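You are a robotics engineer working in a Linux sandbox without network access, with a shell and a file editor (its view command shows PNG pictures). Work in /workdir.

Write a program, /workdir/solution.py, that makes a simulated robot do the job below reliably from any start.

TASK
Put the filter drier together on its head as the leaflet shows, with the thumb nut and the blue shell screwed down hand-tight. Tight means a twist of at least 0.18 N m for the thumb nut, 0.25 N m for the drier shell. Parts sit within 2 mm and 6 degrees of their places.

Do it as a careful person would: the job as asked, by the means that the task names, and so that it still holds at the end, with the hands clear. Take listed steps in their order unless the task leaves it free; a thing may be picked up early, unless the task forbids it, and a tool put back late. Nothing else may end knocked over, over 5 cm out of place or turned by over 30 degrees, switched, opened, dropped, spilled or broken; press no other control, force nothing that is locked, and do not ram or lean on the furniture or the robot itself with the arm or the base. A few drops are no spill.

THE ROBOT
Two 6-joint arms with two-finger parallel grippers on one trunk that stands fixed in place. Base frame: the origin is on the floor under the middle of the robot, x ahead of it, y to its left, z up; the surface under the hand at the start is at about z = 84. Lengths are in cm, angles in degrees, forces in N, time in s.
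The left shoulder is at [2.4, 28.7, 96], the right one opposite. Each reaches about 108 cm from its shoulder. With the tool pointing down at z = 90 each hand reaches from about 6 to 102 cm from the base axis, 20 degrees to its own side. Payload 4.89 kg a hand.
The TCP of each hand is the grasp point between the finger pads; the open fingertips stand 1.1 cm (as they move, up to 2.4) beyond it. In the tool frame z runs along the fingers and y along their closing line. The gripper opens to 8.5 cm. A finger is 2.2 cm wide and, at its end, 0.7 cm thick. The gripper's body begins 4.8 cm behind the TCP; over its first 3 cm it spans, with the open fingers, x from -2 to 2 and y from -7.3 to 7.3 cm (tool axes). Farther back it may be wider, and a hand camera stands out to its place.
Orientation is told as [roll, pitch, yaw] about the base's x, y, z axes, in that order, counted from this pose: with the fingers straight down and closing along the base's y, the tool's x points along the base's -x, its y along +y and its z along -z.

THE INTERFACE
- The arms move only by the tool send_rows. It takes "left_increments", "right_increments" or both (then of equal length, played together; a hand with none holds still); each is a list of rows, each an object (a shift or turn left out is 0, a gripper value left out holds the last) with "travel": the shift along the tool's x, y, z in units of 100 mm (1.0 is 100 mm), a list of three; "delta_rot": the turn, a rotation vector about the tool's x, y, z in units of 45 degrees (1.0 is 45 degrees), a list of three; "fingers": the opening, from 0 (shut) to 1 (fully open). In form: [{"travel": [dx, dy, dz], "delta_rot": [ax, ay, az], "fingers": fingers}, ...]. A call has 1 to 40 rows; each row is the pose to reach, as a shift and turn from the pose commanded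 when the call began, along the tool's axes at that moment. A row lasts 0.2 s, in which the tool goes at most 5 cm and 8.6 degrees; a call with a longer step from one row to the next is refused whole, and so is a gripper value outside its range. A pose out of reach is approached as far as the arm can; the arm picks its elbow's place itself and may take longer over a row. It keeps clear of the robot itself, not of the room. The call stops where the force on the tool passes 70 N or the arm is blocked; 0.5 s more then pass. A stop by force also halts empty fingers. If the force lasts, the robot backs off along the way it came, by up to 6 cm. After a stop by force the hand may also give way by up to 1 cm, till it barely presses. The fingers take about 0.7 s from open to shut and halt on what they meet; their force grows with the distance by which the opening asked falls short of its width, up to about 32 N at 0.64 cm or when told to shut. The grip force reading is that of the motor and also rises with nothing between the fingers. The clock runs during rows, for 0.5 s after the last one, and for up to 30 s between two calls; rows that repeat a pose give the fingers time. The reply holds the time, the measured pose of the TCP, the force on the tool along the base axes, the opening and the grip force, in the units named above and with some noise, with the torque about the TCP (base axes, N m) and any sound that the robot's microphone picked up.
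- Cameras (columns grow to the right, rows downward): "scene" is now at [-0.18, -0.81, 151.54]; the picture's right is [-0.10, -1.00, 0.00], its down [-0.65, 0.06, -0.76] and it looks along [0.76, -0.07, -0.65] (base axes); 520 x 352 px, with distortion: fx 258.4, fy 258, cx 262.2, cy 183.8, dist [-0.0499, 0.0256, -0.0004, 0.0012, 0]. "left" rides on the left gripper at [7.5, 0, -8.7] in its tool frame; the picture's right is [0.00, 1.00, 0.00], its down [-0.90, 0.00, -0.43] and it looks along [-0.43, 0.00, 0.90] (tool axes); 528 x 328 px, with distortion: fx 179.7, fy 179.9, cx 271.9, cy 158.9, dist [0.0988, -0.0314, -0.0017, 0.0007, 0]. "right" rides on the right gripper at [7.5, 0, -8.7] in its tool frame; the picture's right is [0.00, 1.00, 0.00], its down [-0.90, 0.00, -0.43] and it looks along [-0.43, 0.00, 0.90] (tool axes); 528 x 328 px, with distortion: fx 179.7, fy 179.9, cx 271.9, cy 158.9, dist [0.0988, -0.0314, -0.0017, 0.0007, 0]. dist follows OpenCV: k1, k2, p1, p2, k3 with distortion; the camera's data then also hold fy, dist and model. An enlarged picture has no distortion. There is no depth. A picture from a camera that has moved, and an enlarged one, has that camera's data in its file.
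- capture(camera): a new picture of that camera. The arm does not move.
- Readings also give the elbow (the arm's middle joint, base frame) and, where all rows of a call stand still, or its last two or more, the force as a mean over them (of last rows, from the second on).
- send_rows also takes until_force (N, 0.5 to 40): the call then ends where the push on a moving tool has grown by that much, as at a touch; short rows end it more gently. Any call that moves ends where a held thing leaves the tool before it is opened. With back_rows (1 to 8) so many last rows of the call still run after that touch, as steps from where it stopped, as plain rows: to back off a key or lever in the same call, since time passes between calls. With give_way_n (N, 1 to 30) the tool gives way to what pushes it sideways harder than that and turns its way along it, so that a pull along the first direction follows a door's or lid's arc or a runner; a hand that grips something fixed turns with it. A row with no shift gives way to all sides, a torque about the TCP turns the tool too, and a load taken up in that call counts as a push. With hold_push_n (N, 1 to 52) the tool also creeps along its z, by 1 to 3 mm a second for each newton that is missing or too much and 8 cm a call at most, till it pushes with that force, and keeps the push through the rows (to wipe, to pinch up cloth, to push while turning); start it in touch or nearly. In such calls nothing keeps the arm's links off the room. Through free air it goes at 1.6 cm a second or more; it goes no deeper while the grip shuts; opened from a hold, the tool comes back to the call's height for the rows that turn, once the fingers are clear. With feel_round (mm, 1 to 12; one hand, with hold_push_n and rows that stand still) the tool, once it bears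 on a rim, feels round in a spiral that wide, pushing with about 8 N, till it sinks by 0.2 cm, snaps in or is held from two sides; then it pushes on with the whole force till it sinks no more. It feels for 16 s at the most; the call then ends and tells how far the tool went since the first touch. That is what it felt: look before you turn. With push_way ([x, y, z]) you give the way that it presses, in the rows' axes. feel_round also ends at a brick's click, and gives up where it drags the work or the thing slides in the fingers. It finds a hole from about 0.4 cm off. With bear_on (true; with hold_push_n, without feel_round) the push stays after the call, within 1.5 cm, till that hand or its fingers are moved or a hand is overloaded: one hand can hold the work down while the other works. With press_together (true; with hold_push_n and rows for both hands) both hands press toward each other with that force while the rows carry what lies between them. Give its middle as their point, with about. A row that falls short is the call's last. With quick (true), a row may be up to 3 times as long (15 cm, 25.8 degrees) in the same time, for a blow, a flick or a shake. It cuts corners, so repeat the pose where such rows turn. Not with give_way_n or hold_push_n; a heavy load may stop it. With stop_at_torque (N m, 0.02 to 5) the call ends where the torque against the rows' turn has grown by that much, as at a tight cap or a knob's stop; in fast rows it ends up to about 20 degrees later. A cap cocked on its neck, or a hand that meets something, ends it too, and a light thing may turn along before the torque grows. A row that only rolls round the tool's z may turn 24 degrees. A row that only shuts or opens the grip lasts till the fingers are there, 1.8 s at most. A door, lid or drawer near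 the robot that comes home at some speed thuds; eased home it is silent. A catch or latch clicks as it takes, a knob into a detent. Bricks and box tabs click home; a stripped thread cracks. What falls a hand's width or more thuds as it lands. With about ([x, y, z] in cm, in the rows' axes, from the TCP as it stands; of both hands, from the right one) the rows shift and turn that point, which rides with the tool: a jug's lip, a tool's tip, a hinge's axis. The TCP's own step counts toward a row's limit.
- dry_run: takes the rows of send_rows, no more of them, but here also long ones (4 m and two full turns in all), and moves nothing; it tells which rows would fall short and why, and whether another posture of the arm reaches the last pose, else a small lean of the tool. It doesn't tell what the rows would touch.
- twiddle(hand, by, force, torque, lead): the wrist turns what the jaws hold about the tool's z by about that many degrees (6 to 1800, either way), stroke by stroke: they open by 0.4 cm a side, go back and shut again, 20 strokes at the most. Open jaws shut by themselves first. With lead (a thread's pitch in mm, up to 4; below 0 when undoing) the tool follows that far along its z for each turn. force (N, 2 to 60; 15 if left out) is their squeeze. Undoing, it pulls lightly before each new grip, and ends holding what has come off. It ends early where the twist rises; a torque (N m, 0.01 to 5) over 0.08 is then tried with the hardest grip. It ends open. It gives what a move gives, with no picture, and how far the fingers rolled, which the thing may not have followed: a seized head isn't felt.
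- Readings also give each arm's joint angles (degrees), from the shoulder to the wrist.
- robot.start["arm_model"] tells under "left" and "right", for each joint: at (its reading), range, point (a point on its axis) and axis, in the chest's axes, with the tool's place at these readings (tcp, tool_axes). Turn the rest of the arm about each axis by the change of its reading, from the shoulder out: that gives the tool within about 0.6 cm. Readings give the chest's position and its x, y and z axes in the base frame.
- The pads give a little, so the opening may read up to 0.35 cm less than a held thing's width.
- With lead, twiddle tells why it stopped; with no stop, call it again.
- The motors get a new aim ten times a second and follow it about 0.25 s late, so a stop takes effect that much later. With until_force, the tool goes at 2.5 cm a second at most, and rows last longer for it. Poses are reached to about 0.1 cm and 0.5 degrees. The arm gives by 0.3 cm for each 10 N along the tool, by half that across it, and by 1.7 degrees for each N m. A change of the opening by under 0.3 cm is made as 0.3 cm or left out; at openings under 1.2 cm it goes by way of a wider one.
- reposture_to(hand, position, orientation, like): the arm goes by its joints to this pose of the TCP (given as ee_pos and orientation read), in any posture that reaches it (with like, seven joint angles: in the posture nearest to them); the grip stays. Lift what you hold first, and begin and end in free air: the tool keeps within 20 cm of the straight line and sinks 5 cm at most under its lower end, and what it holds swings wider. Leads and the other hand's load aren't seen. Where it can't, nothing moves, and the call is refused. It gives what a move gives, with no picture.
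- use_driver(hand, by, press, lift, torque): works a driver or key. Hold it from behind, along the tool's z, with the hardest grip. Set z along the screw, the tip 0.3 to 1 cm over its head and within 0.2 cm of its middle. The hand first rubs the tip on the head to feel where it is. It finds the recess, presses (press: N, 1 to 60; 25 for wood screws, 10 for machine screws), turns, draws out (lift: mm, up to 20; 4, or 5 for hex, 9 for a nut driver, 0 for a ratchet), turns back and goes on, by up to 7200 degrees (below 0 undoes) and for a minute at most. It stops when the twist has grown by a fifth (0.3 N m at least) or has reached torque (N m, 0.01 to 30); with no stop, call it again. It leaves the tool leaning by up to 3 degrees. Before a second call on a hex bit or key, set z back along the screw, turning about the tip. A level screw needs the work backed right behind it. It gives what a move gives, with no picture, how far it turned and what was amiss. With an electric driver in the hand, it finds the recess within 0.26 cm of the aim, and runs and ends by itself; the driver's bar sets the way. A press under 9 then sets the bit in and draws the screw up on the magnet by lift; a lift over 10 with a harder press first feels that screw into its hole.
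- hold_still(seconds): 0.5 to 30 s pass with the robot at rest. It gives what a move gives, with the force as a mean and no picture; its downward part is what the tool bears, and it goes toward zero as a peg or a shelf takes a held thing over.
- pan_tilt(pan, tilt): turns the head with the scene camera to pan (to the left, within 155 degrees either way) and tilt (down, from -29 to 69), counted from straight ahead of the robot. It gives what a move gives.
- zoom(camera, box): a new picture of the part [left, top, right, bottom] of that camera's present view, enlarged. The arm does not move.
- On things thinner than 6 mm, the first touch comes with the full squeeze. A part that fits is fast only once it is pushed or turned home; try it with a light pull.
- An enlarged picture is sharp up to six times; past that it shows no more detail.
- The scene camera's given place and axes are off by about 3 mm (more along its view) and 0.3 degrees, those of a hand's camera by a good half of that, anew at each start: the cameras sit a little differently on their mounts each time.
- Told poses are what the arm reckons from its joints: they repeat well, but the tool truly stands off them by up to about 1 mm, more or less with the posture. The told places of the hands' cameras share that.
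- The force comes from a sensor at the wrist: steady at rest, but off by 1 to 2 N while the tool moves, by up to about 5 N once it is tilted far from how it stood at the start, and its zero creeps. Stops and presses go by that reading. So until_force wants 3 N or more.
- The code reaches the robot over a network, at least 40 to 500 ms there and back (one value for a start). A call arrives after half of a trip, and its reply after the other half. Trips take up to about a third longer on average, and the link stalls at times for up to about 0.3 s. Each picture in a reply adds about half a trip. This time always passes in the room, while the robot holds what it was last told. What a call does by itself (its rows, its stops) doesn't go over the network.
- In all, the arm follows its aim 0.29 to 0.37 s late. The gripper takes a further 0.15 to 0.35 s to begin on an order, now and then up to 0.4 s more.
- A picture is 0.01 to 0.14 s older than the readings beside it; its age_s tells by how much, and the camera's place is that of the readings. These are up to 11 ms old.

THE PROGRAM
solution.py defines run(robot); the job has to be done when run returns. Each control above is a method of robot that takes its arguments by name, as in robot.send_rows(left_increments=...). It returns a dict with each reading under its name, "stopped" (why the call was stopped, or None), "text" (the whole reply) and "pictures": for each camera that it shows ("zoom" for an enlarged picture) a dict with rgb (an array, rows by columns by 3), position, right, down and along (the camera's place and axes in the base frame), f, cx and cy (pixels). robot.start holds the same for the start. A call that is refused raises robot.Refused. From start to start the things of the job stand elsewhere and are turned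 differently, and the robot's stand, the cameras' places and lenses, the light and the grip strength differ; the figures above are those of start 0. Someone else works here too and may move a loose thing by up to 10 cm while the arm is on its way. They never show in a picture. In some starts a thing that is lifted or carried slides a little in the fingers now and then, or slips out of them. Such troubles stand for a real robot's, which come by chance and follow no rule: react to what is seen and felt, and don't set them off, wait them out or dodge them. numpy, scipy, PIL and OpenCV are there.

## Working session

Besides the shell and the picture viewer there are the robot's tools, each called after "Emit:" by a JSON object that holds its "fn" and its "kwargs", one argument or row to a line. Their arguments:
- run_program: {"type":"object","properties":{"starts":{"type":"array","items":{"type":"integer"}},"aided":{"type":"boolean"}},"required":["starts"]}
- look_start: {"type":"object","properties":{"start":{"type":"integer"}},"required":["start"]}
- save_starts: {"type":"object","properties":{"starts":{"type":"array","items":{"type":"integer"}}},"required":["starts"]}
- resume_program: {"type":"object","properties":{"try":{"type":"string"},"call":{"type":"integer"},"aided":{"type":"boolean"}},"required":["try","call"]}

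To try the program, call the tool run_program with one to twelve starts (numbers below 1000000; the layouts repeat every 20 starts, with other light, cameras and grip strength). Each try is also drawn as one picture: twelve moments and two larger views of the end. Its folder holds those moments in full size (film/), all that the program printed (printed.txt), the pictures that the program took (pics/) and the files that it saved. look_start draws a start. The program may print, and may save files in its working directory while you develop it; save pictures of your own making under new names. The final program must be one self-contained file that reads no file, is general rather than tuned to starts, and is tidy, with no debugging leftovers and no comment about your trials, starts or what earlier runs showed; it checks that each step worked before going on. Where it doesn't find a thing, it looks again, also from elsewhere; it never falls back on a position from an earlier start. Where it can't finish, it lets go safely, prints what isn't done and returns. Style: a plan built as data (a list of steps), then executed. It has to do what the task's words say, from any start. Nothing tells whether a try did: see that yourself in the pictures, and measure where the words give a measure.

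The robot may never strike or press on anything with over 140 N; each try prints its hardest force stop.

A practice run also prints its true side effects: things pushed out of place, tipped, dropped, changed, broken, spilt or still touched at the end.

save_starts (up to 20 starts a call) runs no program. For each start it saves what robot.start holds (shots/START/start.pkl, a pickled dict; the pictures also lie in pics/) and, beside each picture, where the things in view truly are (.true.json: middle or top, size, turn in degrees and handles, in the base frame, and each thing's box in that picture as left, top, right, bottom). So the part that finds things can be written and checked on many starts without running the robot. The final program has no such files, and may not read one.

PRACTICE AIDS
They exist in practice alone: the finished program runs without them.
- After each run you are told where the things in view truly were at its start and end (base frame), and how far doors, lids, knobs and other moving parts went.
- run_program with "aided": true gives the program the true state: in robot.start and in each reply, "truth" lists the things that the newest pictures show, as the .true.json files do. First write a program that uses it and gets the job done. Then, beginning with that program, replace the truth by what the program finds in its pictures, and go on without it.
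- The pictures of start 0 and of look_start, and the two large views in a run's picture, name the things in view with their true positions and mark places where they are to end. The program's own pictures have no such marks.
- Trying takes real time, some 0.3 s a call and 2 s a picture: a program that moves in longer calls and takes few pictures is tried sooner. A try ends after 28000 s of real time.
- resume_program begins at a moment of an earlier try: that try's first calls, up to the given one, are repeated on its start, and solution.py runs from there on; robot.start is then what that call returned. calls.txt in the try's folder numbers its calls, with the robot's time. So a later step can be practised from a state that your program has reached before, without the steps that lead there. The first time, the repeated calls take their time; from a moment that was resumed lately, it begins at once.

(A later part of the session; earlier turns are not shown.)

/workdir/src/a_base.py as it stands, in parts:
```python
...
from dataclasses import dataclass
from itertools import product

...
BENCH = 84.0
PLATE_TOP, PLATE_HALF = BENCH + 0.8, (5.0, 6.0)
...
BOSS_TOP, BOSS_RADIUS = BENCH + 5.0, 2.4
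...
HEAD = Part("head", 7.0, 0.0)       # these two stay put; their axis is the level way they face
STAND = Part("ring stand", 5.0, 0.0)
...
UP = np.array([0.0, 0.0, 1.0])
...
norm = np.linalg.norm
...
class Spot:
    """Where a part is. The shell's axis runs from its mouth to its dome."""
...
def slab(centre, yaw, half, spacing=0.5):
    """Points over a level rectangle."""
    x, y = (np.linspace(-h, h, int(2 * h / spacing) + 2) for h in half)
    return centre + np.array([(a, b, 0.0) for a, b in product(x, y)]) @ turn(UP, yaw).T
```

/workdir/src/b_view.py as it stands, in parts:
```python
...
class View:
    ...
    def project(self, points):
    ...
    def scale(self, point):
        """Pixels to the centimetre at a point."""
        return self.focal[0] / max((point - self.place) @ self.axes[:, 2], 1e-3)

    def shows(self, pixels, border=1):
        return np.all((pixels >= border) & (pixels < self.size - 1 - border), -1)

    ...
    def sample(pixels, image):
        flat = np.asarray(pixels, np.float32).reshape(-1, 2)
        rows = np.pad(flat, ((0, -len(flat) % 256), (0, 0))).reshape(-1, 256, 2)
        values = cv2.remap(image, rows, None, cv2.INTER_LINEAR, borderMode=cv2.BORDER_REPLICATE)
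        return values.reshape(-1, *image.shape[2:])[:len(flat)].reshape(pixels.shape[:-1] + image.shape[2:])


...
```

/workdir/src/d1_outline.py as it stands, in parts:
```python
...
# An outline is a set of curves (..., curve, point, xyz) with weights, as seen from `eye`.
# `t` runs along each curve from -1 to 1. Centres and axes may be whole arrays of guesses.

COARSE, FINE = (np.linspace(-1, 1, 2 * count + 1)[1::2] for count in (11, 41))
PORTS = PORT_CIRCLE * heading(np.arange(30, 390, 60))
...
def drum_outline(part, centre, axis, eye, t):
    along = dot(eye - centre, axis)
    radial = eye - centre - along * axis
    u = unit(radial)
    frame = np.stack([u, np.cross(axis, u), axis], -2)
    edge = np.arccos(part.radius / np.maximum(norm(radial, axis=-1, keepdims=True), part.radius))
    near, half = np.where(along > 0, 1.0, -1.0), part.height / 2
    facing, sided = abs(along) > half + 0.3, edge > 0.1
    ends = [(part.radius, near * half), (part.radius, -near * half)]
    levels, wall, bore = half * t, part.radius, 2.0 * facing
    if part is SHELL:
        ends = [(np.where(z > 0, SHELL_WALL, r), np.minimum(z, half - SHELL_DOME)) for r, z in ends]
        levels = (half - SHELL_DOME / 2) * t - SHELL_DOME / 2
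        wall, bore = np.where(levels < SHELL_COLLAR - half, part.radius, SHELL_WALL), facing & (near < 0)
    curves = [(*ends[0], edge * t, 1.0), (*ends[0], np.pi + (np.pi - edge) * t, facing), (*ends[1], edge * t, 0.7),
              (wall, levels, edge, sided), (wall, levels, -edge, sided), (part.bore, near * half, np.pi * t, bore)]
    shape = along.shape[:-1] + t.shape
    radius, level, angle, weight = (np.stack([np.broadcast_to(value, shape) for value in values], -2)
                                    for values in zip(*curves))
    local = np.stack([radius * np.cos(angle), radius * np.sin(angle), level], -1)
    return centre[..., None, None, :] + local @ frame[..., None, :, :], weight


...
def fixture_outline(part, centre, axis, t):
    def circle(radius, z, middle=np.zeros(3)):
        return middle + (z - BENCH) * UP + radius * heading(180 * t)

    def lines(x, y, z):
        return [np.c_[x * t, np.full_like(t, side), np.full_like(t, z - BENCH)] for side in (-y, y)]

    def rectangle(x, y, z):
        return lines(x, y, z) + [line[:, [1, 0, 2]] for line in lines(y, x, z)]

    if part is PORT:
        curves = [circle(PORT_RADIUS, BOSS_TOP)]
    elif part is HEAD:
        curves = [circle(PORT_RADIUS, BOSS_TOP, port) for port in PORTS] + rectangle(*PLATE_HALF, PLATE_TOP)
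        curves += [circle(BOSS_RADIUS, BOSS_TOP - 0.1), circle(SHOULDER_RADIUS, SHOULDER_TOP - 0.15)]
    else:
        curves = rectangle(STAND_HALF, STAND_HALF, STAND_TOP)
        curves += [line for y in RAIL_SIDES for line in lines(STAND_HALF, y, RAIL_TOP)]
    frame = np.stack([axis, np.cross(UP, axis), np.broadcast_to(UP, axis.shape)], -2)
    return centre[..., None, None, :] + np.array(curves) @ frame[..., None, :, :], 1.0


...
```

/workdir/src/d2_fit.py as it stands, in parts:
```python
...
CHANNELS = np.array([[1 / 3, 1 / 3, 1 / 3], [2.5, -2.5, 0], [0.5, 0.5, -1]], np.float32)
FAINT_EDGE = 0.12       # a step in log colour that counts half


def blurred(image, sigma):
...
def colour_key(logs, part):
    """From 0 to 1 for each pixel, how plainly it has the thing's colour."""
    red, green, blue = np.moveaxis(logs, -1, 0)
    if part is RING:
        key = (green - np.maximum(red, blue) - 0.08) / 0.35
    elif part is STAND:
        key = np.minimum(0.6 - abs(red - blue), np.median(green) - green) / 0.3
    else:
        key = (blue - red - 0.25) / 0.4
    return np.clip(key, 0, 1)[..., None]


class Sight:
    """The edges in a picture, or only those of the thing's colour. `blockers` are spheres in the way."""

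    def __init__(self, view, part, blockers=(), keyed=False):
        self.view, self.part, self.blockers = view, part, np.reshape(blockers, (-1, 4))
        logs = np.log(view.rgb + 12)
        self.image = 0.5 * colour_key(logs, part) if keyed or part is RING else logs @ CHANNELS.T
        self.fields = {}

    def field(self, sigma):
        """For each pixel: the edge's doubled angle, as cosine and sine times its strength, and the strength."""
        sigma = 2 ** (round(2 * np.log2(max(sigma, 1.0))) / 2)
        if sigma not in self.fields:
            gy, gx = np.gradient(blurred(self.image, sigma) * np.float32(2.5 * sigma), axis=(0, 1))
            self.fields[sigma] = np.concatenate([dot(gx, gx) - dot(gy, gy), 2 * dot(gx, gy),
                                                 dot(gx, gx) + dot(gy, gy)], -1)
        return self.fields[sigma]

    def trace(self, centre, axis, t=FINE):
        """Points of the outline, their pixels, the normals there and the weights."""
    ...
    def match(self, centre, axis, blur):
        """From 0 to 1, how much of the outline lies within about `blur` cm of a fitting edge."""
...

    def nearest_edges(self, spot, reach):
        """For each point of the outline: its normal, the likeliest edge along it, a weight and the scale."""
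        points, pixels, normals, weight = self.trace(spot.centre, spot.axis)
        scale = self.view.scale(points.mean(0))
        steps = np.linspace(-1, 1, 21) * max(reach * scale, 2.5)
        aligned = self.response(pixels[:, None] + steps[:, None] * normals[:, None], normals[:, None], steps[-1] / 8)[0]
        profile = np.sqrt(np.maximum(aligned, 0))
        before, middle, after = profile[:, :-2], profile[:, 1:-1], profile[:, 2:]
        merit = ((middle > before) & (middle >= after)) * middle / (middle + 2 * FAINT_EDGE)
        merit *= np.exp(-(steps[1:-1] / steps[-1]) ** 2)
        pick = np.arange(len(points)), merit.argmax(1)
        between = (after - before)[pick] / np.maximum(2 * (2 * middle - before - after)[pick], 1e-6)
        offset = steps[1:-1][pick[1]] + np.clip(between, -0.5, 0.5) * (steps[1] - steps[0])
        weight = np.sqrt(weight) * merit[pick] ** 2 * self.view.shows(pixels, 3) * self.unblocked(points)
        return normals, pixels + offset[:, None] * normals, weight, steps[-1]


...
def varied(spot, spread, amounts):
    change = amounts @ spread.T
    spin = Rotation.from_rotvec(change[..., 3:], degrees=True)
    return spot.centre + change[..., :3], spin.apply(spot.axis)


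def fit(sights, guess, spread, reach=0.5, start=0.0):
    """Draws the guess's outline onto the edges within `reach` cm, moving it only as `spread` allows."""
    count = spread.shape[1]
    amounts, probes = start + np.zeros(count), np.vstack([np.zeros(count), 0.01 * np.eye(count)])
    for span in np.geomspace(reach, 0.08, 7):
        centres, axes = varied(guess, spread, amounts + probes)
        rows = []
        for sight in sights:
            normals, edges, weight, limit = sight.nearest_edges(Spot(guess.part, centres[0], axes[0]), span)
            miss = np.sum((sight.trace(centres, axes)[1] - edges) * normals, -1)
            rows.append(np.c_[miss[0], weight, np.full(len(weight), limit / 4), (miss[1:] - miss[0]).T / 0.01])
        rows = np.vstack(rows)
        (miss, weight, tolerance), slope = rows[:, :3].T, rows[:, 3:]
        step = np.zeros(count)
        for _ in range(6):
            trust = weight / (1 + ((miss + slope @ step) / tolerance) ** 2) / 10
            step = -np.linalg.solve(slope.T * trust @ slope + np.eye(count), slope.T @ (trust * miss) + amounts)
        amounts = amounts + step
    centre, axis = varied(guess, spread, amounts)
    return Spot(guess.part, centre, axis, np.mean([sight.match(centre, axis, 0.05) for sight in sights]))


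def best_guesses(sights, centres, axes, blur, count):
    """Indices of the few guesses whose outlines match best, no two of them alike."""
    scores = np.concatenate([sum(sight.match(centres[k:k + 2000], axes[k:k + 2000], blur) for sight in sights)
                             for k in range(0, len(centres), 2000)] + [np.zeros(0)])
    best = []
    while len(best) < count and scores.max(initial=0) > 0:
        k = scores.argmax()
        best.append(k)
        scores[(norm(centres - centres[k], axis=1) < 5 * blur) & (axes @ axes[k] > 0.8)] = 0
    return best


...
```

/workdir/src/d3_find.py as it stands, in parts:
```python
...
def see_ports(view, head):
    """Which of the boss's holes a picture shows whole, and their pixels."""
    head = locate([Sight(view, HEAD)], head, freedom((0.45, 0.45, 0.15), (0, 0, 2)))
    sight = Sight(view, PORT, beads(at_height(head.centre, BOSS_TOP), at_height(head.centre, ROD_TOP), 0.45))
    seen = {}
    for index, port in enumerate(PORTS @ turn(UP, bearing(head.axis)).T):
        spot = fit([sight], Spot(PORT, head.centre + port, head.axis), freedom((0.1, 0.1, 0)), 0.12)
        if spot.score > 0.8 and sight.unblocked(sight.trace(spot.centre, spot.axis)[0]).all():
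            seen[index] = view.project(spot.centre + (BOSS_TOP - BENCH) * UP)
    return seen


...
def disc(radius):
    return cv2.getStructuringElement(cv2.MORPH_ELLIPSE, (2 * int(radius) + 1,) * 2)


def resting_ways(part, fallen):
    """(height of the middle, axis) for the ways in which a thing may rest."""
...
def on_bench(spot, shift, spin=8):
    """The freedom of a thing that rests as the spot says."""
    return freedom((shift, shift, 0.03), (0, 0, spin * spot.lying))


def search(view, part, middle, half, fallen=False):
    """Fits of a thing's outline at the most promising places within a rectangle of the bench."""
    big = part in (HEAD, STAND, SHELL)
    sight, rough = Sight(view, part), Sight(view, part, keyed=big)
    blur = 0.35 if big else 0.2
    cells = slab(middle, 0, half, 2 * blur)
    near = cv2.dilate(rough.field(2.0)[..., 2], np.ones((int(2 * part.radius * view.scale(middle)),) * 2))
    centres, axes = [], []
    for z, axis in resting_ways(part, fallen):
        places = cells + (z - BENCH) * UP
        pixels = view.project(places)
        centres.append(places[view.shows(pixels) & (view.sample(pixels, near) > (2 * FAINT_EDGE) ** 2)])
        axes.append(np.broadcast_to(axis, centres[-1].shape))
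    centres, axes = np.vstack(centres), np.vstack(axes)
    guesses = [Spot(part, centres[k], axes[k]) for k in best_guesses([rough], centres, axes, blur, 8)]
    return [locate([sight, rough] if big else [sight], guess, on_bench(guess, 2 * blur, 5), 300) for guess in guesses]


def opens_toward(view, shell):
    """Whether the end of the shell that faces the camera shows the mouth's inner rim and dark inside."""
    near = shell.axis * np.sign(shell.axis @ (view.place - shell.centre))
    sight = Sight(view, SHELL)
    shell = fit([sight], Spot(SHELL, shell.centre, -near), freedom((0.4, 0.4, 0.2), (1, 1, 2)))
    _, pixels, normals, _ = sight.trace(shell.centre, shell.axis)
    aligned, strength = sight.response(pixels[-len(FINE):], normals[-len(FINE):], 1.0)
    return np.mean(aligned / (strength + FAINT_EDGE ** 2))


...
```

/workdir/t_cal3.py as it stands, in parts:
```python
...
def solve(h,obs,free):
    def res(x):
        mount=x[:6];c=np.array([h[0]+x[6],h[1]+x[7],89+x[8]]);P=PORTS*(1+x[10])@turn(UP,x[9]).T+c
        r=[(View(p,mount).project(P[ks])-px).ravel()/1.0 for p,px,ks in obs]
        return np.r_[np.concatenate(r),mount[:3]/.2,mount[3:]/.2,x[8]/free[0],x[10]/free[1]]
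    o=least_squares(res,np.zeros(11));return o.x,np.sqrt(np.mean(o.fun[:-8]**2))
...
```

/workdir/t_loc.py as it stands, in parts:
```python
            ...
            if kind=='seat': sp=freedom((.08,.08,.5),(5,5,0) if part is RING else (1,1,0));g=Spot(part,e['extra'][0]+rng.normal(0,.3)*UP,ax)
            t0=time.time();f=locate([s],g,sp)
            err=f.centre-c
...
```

```bash
cd /workdir && python3 - <<'E'
s=open('/workdir/src/d1_outline.py').read()
s=s.replace('''    curves = [(*ends[0], edge * t, 1.0), (*ends[0], np.pi + (np.pi - edge) * t, facing), (*ends[1], edge * t, 0.7),
              (wall, levels, edge, sided), (wall, levels, -edge, sided), (part.bore, near * half, np.pi * t, bore)]
''','''    curves = [(*ends[0], np.pi + (np.pi - edge) * t, facing), (*ends[1], edge * t, 0.7), (wall, levels, edge, sided),
              (wall, levels, -edge, sided), (*ends[0], edge * t, 1.0), (part.bore, near * half, np.pi * t, bore)]
''').replace('''[circle(PORT_RADIUS, BOSS_TOP, port) for port in PORTS] + rectangle(*PLATE_HALF, PLATE_TOP)''','''rectangle(*PLATE_HALF, PLATE_TOP) + [circle(PORT_RADIUS, BOSS_TOP, port) for port in PORTS]''')
s=s.replace('''# `t` runs along each curve from -1 to 1. Centres and axes may be whole arrays of guesses.''','''# `t` runs along each curve from -1 to 1; the first four curves border on the background.
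# Centres and axes may be whole arrays of guesses.''')
open('/workdir/src/d1_outline.py','w').write(s)

s=open('/workdir/src/d2_fit.py').read()
a=s.index('class Sight:');b=s.index('    def field(')
s=s[:a]+'''class Sight:
    """A picture, searched for one thing. `blockers` are spheres that stand in the way."""

    def __init__(self, view, part, blockers=()):
        self.view, self.part, self.blockers = view, part, np.reshape(blockers, (-1, 4))
        logs = np.log(view.rgb + 12)
        self.key = colour_key(logs, part)
        self.image = 0.5 * self.key[..., None] if part is RING else logs @ CHANNELS.T
        self.fields = {}

'''+s[b:]
s=s.replace('return np.clip(key, 0, 1)[..., None]','return np.clip(key, 0, 1)')
s=s.replace('''    def nearest_edges(''','''    def cover(self, centre, axis):
        """From 0 to 1, how much more of the thing's colour lies inside the outline than around it."""
        _, pixels, _, weight = self.trace(centre, axis, COARSE)
        pixels, weight = pixels[..., :4 * len(COARSE), :], weight[..., :4 * len(COARSE)]
        middle = pixels.mean(-2, keepdims=True)
        step = sum(np.sign(1 - size) * self.view.sample(middle + size * (pixels - middle), self.key)
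                   for size in (0.8, 0.92, 1.08, 1.2)) / 2
        return np.maximum(np.sum(weight * step * self.view.shows(pixels), -1) / (np.sum(weight, -1) + 1e-6), 0)

    def nearest_edges(''')
a=s.index('def best_guesses(')
s=s[:a]+'''def best_guesses(rate, centres, axes, apart, count):
    """Indices of the few guesses that are rated best, no two of them alike."""
    scores = np.concatenate([rate(centres[k:k + 2000], axes[k:k + 2000])
                             for k in range(0, len(centres), 2000)] + [np.zeros(0)])
    best = []
    while len(best) < count and scores.max(initial=0) > 0:
        k = scores.argmax()
        best.append(k)
        scores[(norm(centres - centres[k], axis=1) < apart) & (axes @ axes[k] > 0.9)] = 0
    return best


def locate(sight, guess, spread, tries=3000):
    """Searches all round a guess, then fits."""
    amounts = qmc.Halton(spread.shape[1], scramble=False).random(tries) * 4 - 2
    best = best_guesses(partial(sight.match, blur=0.15), *varied(guess, spread, amounts), 0.6, 3)
    return max((fit(sight, guess, spread, 0.45, start) for start in [0.0, *amounts[best]]), key=score_of)
'''
a=s.index('def fit(');b=s.index('def best_guesses(')
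s=s[:a]+'''def fit(sight, guess, spread, reach=0.5, start=0.0):
    """Draws the guess's outline onto the edges within `reach` cm, moving it only as `spread` allows."""
    count = spread.shape[1]
    amounts, probes = start + np.zeros(count), np.vstack([np.zeros(count), 0.01 * np.eye(count)])
    for span in np.geomspace(reach, 0.08, 7):
        centres, axes = varied(guess, spread, amounts + probes)
        normals, edges, weight, limit = sight.nearest_edges(Spot(guess.part, centres[0], axes[0]), span)
        misses = np.sum((sight.trace(centres, axes)[1] - edges) * normals, -1)
        miss, slope, step = misses[0], (misses[1:] - misses[0]).T / 0.01, np.zeros(count)
        for _ in range(6):
            trust = 0.1 * weight / (1 + (4 * (miss + slope @ step) / limit) ** 2)
            step = -np.linalg.solve(slope.T * trust @ slope + np.eye(count), slope.T @ (trust * miss) + amounts)
        amounts = amounts + step
    centre, axis = varied(guess, spread, amounts)
    return Spot(guess.part, centre, axis, sight.match(centre, axis, 0.05))


'''+s[b:]
s=s.replace('FAINT_EDGE = 0.12       # a step in log colour that counts half\n','FAINT_EDGE = 0.12       # a step in log colour that counts half\nscore_of = attrgetter("score")\n')
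open('/workdir/src/d2_fit.py','w').write(s)

s=open('/workdir/src/a_base.py').read()
s=s.replace('from itertools import product','from functools import partial\nfrom itertools import product\nfrom operator import attrgetter')
open('/workdir/src/a_base.py','w').write(s)

s=open('/workdir/src/d3_find.py').read()
a=s.index('def search(');b=s.index('def opens_toward')
s=s[:a]+'''def search(view, part, middle, half, fallen=False):
    """Fits of a thing's outline at the most promising places within a rectangle of the bench."""
    sight, by_colour = Sight(view, part), part in (HEAD, STAND, SHELL)
    step, rate = (0.8, sight.cover) if by_colour else (0.4, partial(sight.match, blur=0.2))
    signs = cv2.blur(sight.key, (9, 9)) > 0.6 if by_colour else sight.field(2.0)[..., 2] > (2 * FAINT_EDGE) ** 2
    near = cv2.dilate(signs.astype(np.float32), np.ones((int(1.5 * part.radius * view.scale(middle)),) * 2))
    if part is RING:
        near = cv2.dilate(near, disc(view.scale(middle)))
    cells, centres, axes = slab(middle, 0, half, step), [], []
    for z, axis in resting_ways(part, fallen):
        places = cells + (z - BENCH) * UP
        pixels = view.project(places)
        centres.append(places[view.shows(pixels) & (view.sample(pixels, near) > 0.5)])
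        axes.append(np.broadcast_to(axis, centres[-1].shape))
    centres, axes = np.vstack(centres), np.vstack(axes)
    found = []
    for k in best_guesses(rate, centres, axes, 2.5 * step, 8):
        guess = Spot(part, centres[k], axes[k])
        spot = locate(sight, guess, on_bench(guess, 0.7 * step, 5), 400)
        if by_colour:
            spot.score = np.sqrt(max(spot.score, 0) * sight.cover(spot.centre, spot.axis))
        found.append(spot)
    return found


'''+s[b:]
s=s.replace('locate([Sight(view, HEAD)],','locate(Sight(view, HEAD),').replace('fit([sight],','fit(sight,')
open('/workdir/src/d3_find.py','w').write(s)
E
sed -i 's/locate(\[s\]/locate(s/g; s/fit(\[s\]/fit(s/g' t_loc.py t_dim.py; python3 t_glob.py
```

```text
0 head 0.48/0.33 stand 0.68/0.24[-0.  -0.1]-0 ring 0.90/0.08 strai 0.85/0.65 core 0.77/0.45 nut 0.84/0.59 shell 0.66/0.37 dir 0.66/0.65
1 head 0.56/0.33 stand 0.72/0.29[0.1 0.4]0 ring 0.87/0.09 strai 0.92/0.56 core 0.75/0.48 nut 0.86/0.40 shell 0.71/0.53 dir 0.71/0.67
2 head 0.57/0.41 stand 0.72/0.24[-0.7 -0.3]-0 ring 0.87/0.09 strai 0.80/0.52 core 0.75/0.47 nut 0.86/0.70 shell 0.83/0.49 dir 0.83/0.80
3 head 0.47/0.40 stand 0.68/0.30[ 0.7 -0.6]-0 ring 0.89/0.09 strai 0.82/0.52 core 0.78/0.47 nut 0.86/0.42 shell 0.75/0.52 dir 0.75/0.00
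4 head 0.52/0.27 stand 0.70/0.00[0.7 0. ]0 ring 0.89/0.10 strai 0.89/0.50 core 0.72/0.50 nut 0.84/0.48 shell 0.71/0.42 dir 0.71/0.68
5 head 0.53/0.47 stand 0.72/0.28[0.2 0. ]0 ring 0.87/0.08 strai 0.90/0.51 core 0.73/0.47 nut 0.77/0.46 shell 0.77/0.53 dir 0.77/0.76
6 head 0.50/0.30 stand 0.69/0.21[0.2 0.1]-0 ring 0.89/0.10 strai 0.88/0.51 core 0.70/0.44 nut 0.85/0.53 shell 0.78/0.33 dir 0.78/0.76
7 head 0.48/0.38 stand 0.67/0.26[0.6 0.3]-0 ring 0.88/0.10 strai 0.83/0.60 core 0.78/0.44 nut 0.82/0.56 shell 0.70/0.48 dir 0.70/0.70
8 head 0.52/0.34 stand 0.61/0.32[-0.5 -0.3]-0 ring 0.90/0.09 strai 0.81/0.54 core 0.73/0.40 nut 0.86/0.44 shell 0.75/0.48 dir 0.75/0.73
9 head 0.55/0.44 stand 0.74/0.23[-0.  -0.2]0 ring 0.82/0.09 strai 0.82/0.64 core 0.74/0.40 nut 0.85/0.61 shell 0.71/0.47 dir 0.71/0.71
10 head 0.50/0.22 stand 0.71/0.29[ 0.3 -0.2]-0 ring 0.84/0.09 strai 0.84/0.49 core 0.73/0.45 nut 0.83/0.42 shell 0.64/0.43 dir 0.64/0.60
{'head': np.float64(2.31), 'ring stand': np.float64(2.24), 'sealing ring': np.float64(0.45), 'strainer': np.float64(1.1), 'desiccant core': np.float64(1.11), 'thumb nut': np.float64(1.08), 'drier shell': np.float64(1.71)}
```

```bash
cd /workdir && ls && wc -l src/*.py && cat src/a_base.py src/b_view.py
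```

```text
build.py
dev_aided.py
dlog.py
lib0.py
meas0.py
mont.py
pics
runs
shots
solution.py
src
start0
t_cal.py
t_cal2.py
t_cal3.py
t_crop.py
t_dim.py
t_glob.py
t_kin.py
t_loc.py
t_mask.py
t_rob.py
v
  183 src/a_base.py
  112 src/b_view.py
  186 src/c_arm.py
   75 src/d1_outline.py
  149 src/d2_fit.py
  111 src/d3_find.py
  240 src/e_plan.py
  186 src/f_job.py
   14 src/g_look.py
   45 src/h_run.py
 1301 total
"""Assembles the filter drier on its head, in the leaflet's order.

Sealing ring, strainer, desiccant core, thumb nut, shell; nut and shell are screwed down
hand-tight. Things are found by fitting their known shapes to camera pictures. Grasps and
paths are chosen against a simple model of the arms and the bench. Units: cm, degrees, N.
"""
from copy import copy
from dataclasses import dataclass
from functools import partial
from itertools import product
from operator import attrgetter

import cv2
import numpy as np
from scipy.optimize import least_squares
from scipy.spatial import cKDTree
from scipy.spatial.transform import Rotation
from scipy.stats import qmc

# ---------------------------------------------------------------- the kit

BENCH = 84.0
PLATE_TOP, PLATE_HALF = BENCH + 0.8, (5.0, 6.0)
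SHOULDER_TOP, SHOULDER_RADIUS = BENCH + 3.6, 3.3
BOSS_TOP, BOSS_RADIUS = BENCH + 5.0, 2.4
PORT_CIRCLE, PORT_RADIUS = 1.407, 0.28       # the six holes in the boss
ROD_TOP, ROD_RADIUS = BENCH + 13.9, 0.4
STAND_TOP, STAND_HALF = BENCH + 0.3, 3.6    # the stand that the ring lies on
RAIL_TOP, RAIL_SIDES = BENCH + 1.5, (0.9, 1.5)


@dataclass(frozen=True)
class Part:
    name: str
    radius: float
    height: float
    bore: float = 0.0       # radius of its hole
    width: float = 0.0      # opening of the jaws that hold it
    rest: float = 0.0       # height of its middle once it is put on the head
    home: float = 0.0       # height of its middle when it is fitted
    pitch: float = 0.0      # of its thread, mm
    tight: float = 0.0      # least twist that counts as tight, N m


RING = Part("sealing ring", 2.89, 0.4, 2.5, 0.62, BENCH + 3.8, BENCH + 3.8)
STRAINER = Part("strainer", 2.14, 1.2, 0.48, 4.27, BENCH + 5.6, BENCH + 5.6)
CORE = Part("desiccant core", 2.09, 6.0, 0.465, 4.15, BENCH + 9.2, BENCH + 9.2)
NUT = Part("thumb nut", 1.275, 1.3, 0.405, 2.58, BENCH + 13.6, BENCH + 12.85, 1.25, 0.18)
SHELL = Part("drier shell", 2.875, 10.9, 2.45, 5.76, BENCH + 10.0, BENCH + 9.45, 2.0, 0.25)
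PARTS = (RING, STRAINER, CORE, NUT, SHELL)
HEAD = Part("head", 7.0, 0.0)       # these two stay put; their axis is the level way they face
STAND = Part("ring stand", 5.0, 0.0)
PORT = Part("hole in the boss", PORT_RADIUS, 0.0)
RING_CORD = 0.2
SHELL_WALL, SHELL_COLLAR, SHELL_DOME = 2.79, 2.0, 0.6


class Setback(Exception):
    """A step went wrong in a way that another attempt may put right."""


# ---------------------------------------------------------------- geometry

UP = np.array([0.0, 0.0, 1.0])
FINGERS_DOWN = np.diag([-1.0, 1.0, -1.0])
norm = np.linalg.norm


def unit(v):
    return v / np.maximum(norm(v, axis=-1, keepdims=True), 1e-9)


def turn(axis, degrees):
    return Rotation.from_rotvec(unit(np.asarray(axis, float)) * degrees, degrees=True).as_matrix()


def rotation_vector(matrix):
    return Rotation.from_matrix(matrix).as_rotvec(degrees=True)


def angle_between(a, b):
    return np.degrees(np.arccos(np.clip(a @ b, -1, 1)))


def heading(degrees):
    a = np.radians(degrees)
    return np.stack([np.cos(a), np.sin(a), np.zeros_like(a)], -1)


def bearing(v):
    return np.degrees(np.arctan2(v[1], v[0]))


def at_height(point, z):
    return np.array([point[0], point[1], z], float)


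def across(axis):
    """Two unit vectors square to the axis and to each other."""
    u = unit(np.cross(axis, UP if abs(axis[2]) < 0.7 else [0.0, 1.0, 0.0]))
    return u, np.cross(axis, u)


def spokes(axis, count):
    """Unit vectors spread evenly round the axis."""
    u, v = across(axis)
    a = np.arange(count)[:, None] * 2 * np.pi / count
    return np.cos(a) * u + np.sin(a) * v


def swing(a, b):
    """The shortest turn that takes direction a to direction b."""
    pivot = np.cross(a, b)
    return turn(pivot if norm(pivot) > 1e-6 else across(a)[0], angle_between(a, b))


def tool_axes(yaw, tilt=0.0):
    """Tool pointing down, then tilted about its closing line (positive lifts the camera)."""
    return turn(UP, yaw) @ turn([0, 1, 0], tilt) @ FINGERS_DOWN


@dataclass
class Pose:
    p: np.ndarray
    R: np.ndarray

    def point(self, local):
        return self.p + np.asarray(local) @ self.R.T

    def shifted(self, shift):
        return Pose(self.p + shift, self.R)

    def backed(self, distance):
        return self.shifted(-distance * self.R[:, 2])

    def blend(self, other, share):
        spin = Rotation.from_rotvec(share * rotation_vector(self.R.T @ other.R), degrees=True)
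        return Pose(self.p + share * (other.p - self.p), self.R @ spin.as_matrix())


@dataclass
class Spot:
    """Where a part is. The shell's axis runs from its mouth to its dome."""
    part: Part
    centre: np.ndarray
    axis: np.ndarray
    score: float = 0.0

    @property
    def lying(self):
        return abs(self.axis[2]) < 0.6

    def into(self, pose):
        return Spot(self.part, (self.centre - pose.p) @ pose.R, self.axis @ pose.R, self.score)

    def out_of(self, pose):
        return Spot(self.part, pose.point(self.centre), pose.R @ self.axis, self.score)

    def flipped(self):
        return Spot(self.part, self.centre, -self.axis, self.score)

    def surface(self, spacing=0.5):
        part = self.part
        if part is RING:
            return self.centre + part.radius * spokes(self.axis, int(18 / spacing))
        return drum(self.centre, self.axis, part.radius, part.height, spacing)


def drum(centre, axis, radius, height, spacing=0.5):
    """Points over the surface of a cylinder."""
    def count(length):
        return int(np.ceil(length / spacing)) + 1
    levels = np.linspace(-height / 2, height / 2, count(height))
    circles = [(radius, level) for level in levels]
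    circles += product(np.linspace(0, radius, count(radius))[:-1], levels[[0, -1]])
    return np.vstack([centre + level * axis + r * spokes(axis, count(2 * np.pi * r))
                      for r, level in circles])


def slab(centre, yaw, half, spacing=0.5):
    """Points over a level rectangle."""
    x, y = (np.linspace(-h, h, int(2 * h / spacing) + 2) for h in half)
    return centre + np.array([(a, b, 0.0) for a, b in product(x, y)]) @ turn(UP, yaw).T


# ---------------------------------------------------------------- pictures

class View:
    """A picture with its camera."""

    def __init__(self, picture):
        self.place = np.array(picture["position"], float)
        self.axes = np.array([picture["right"], picture["down"], picture["along"]], float).T
        self.focal = np.array([picture["f"], picture.get("fy") or picture["f"]])
        self.middle = np.array([picture["cx"], picture["cy"]])
        self.dist = picture.get("dist")
        self.rgb = np.asarray(picture["rgb"], np.float32)

    @property
    def size(self):
        return np.array(self.rgb.shape[1::-1])

    def remounted(self, mount):
        """The same picture, its camera shifted and turned along and about its own axes."""
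        view = copy(self)
        view.place = self.place + self.axes @ mount[:3]
        view.axes = self.axes @ Rotation.from_rotvec(mount[3:], degrees=True).as_matrix()
        return view

    def project(self, points):
        local = (points - self.place) @ self.axes
        xy = local[..., :2] / np.maximum(local[..., 2:], 1e-3)
        if self.dist is not None:
            k1, k2, p1, p2, k3 = self.dist
            x, y = xy[..., 0], xy[..., 1]
            r2 = np.minimum(x * x + y * y, 3.0)
            gain = 1 + r2 * (k1 + r2 * (k2 + r2 * k3))
            xy = np.stack([x * gain + 2 * p1 * x * y + p2 * (r2 + 2 * x * x),
                           y * gain + 2 * p2 * x * y + p1 * (r2 + 2 * y * y)], -1)
        return self.middle + self.focal * xy

    def scale(self, point):
        """Pixels to the centimetre at a point."""
        return self.focal[0] / max((point - self.place) @ self.axes[:, 2], 1e-3)

    def shows(self, pixels, border=1):
        return np.all((pixels >= border) & (pixels < self.size - 1 - border), -1)

    @staticmethod
    def sample(pixels, image):
        flat = np.asarray(pixels, np.float32).reshape(-1, 2)
        rows = np.pad(flat, ((0, -len(flat) % 256), (0, 0))).reshape(-1, 256, 2)
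        values = cv2.remap(image, rows, None, cv2.INTER_LINEAR, borderMode=cv2.BORDER_REPLICATE)
        return values.reshape(-1, *image.shape[2:])[:len(flat)].reshape(pixels.shape[:-1] + image.shape[2:])


def stitched(tiles):
    """One picture from enlarged ones that were all taken from the same place."""
    view = copy(tiles[len(tiles) // 2])
    low = np.min([-tile.middle / tile.focal for tile in tiles], 0)
    high = np.max([(tile.size - tile.middle) / tile.focal for tile in tiles], 0)
    view.middle = -low * view.focal
    view.rgb = np.zeros((*((high - low) * view.focal).astype(int)[::-1], 3), np.float32)
    for tile in tiles:
        gain = view.focal / tile.focal
        cv2.warpAffine(tile.rgb, np.c_[np.diag(gain), view.middle - gain * tile.middle], tuple(view.size),
                       view.rgb, borderMode=cv2.BORDER_TRANSPARENT)
    return view


class Camera:
    """The head's camera, or the one on an arm's gripper."""

    def __init__(self, robot, arm=None):
        self.robot, self.arm = robot, arm
        self.name = arm.side if arm else "scene"
        self.mount = np.zeros(6)
        self.last = View(robot.start["pictures"][self.name])
        if arm:
            self.seat = Pose((self.last.place - arm.pose.p) @ arm.pose.R, arm.pose.R.T @ self.last.axes)

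    def capture(self):
        self.last = View(self.robot.capture(camera=self.name)["pictures"][self.name])
        return self.last.remounted(self.mount)

    def _enlarge(self, low, high):
        box = [int(round(value)) for value in (*low, *high)]
        return View(self.robot.zoom(camera=self.name, box=box)["pictures"]["zoom"]).remounted(self.mount)

    def _bounds(self, points):
        if self.arm:
            self.last.place, self.last.axes = self.arm.pose.point(self.seat.p), self.arm.pose.R @ self.seat.R
        pixels = self.last.project(points)
        pixels = pixels[self.last.shows(pixels)]
        if not len(pixels):
            raise Setback(f"the place to look at lies outside the {self.name} camera's view")
        return pixels.min(0), pixels.max(0)

    def close_up(self, spot, margin):
        """An enlarged picture of a part and what lies within `margin` of it."""
        part, size = spot.part, self.last.size
        low, high = self._bounds(drum(spot.centre, spot.axis, part.radius + margin, part.height + margin, 1.0))
        half = np.clip(np.max((high - low) / size), 1 / 6, 1) * size / 2
        middle = np.clip((low + high) / 2, half, size - half)
        return self._enlarge(middle - half, middle + half)

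    def panorama(self, points, scale=12.0):
        """A picture of all the points, with about `scale` pixels to the centimetre."""
        low, high = self._bounds(points)
        size = self.last.size
        span = size / np.clip(scale / self.last.scale(points.mean(0)), 1, 6)
        counts = np.ceil(np.maximum(high - low - span, 0) / (0.92 * span)).astype(int) + 1
        starts = [np.linspace(a, max(b - s, a), n) for a, b, s, n in zip(low, high, span, counts)]
        corners = np.minimum(list(product(*starts)), size - span)
        return stitched([self._enlarge(corner, corner + span) for corner in corners])
```

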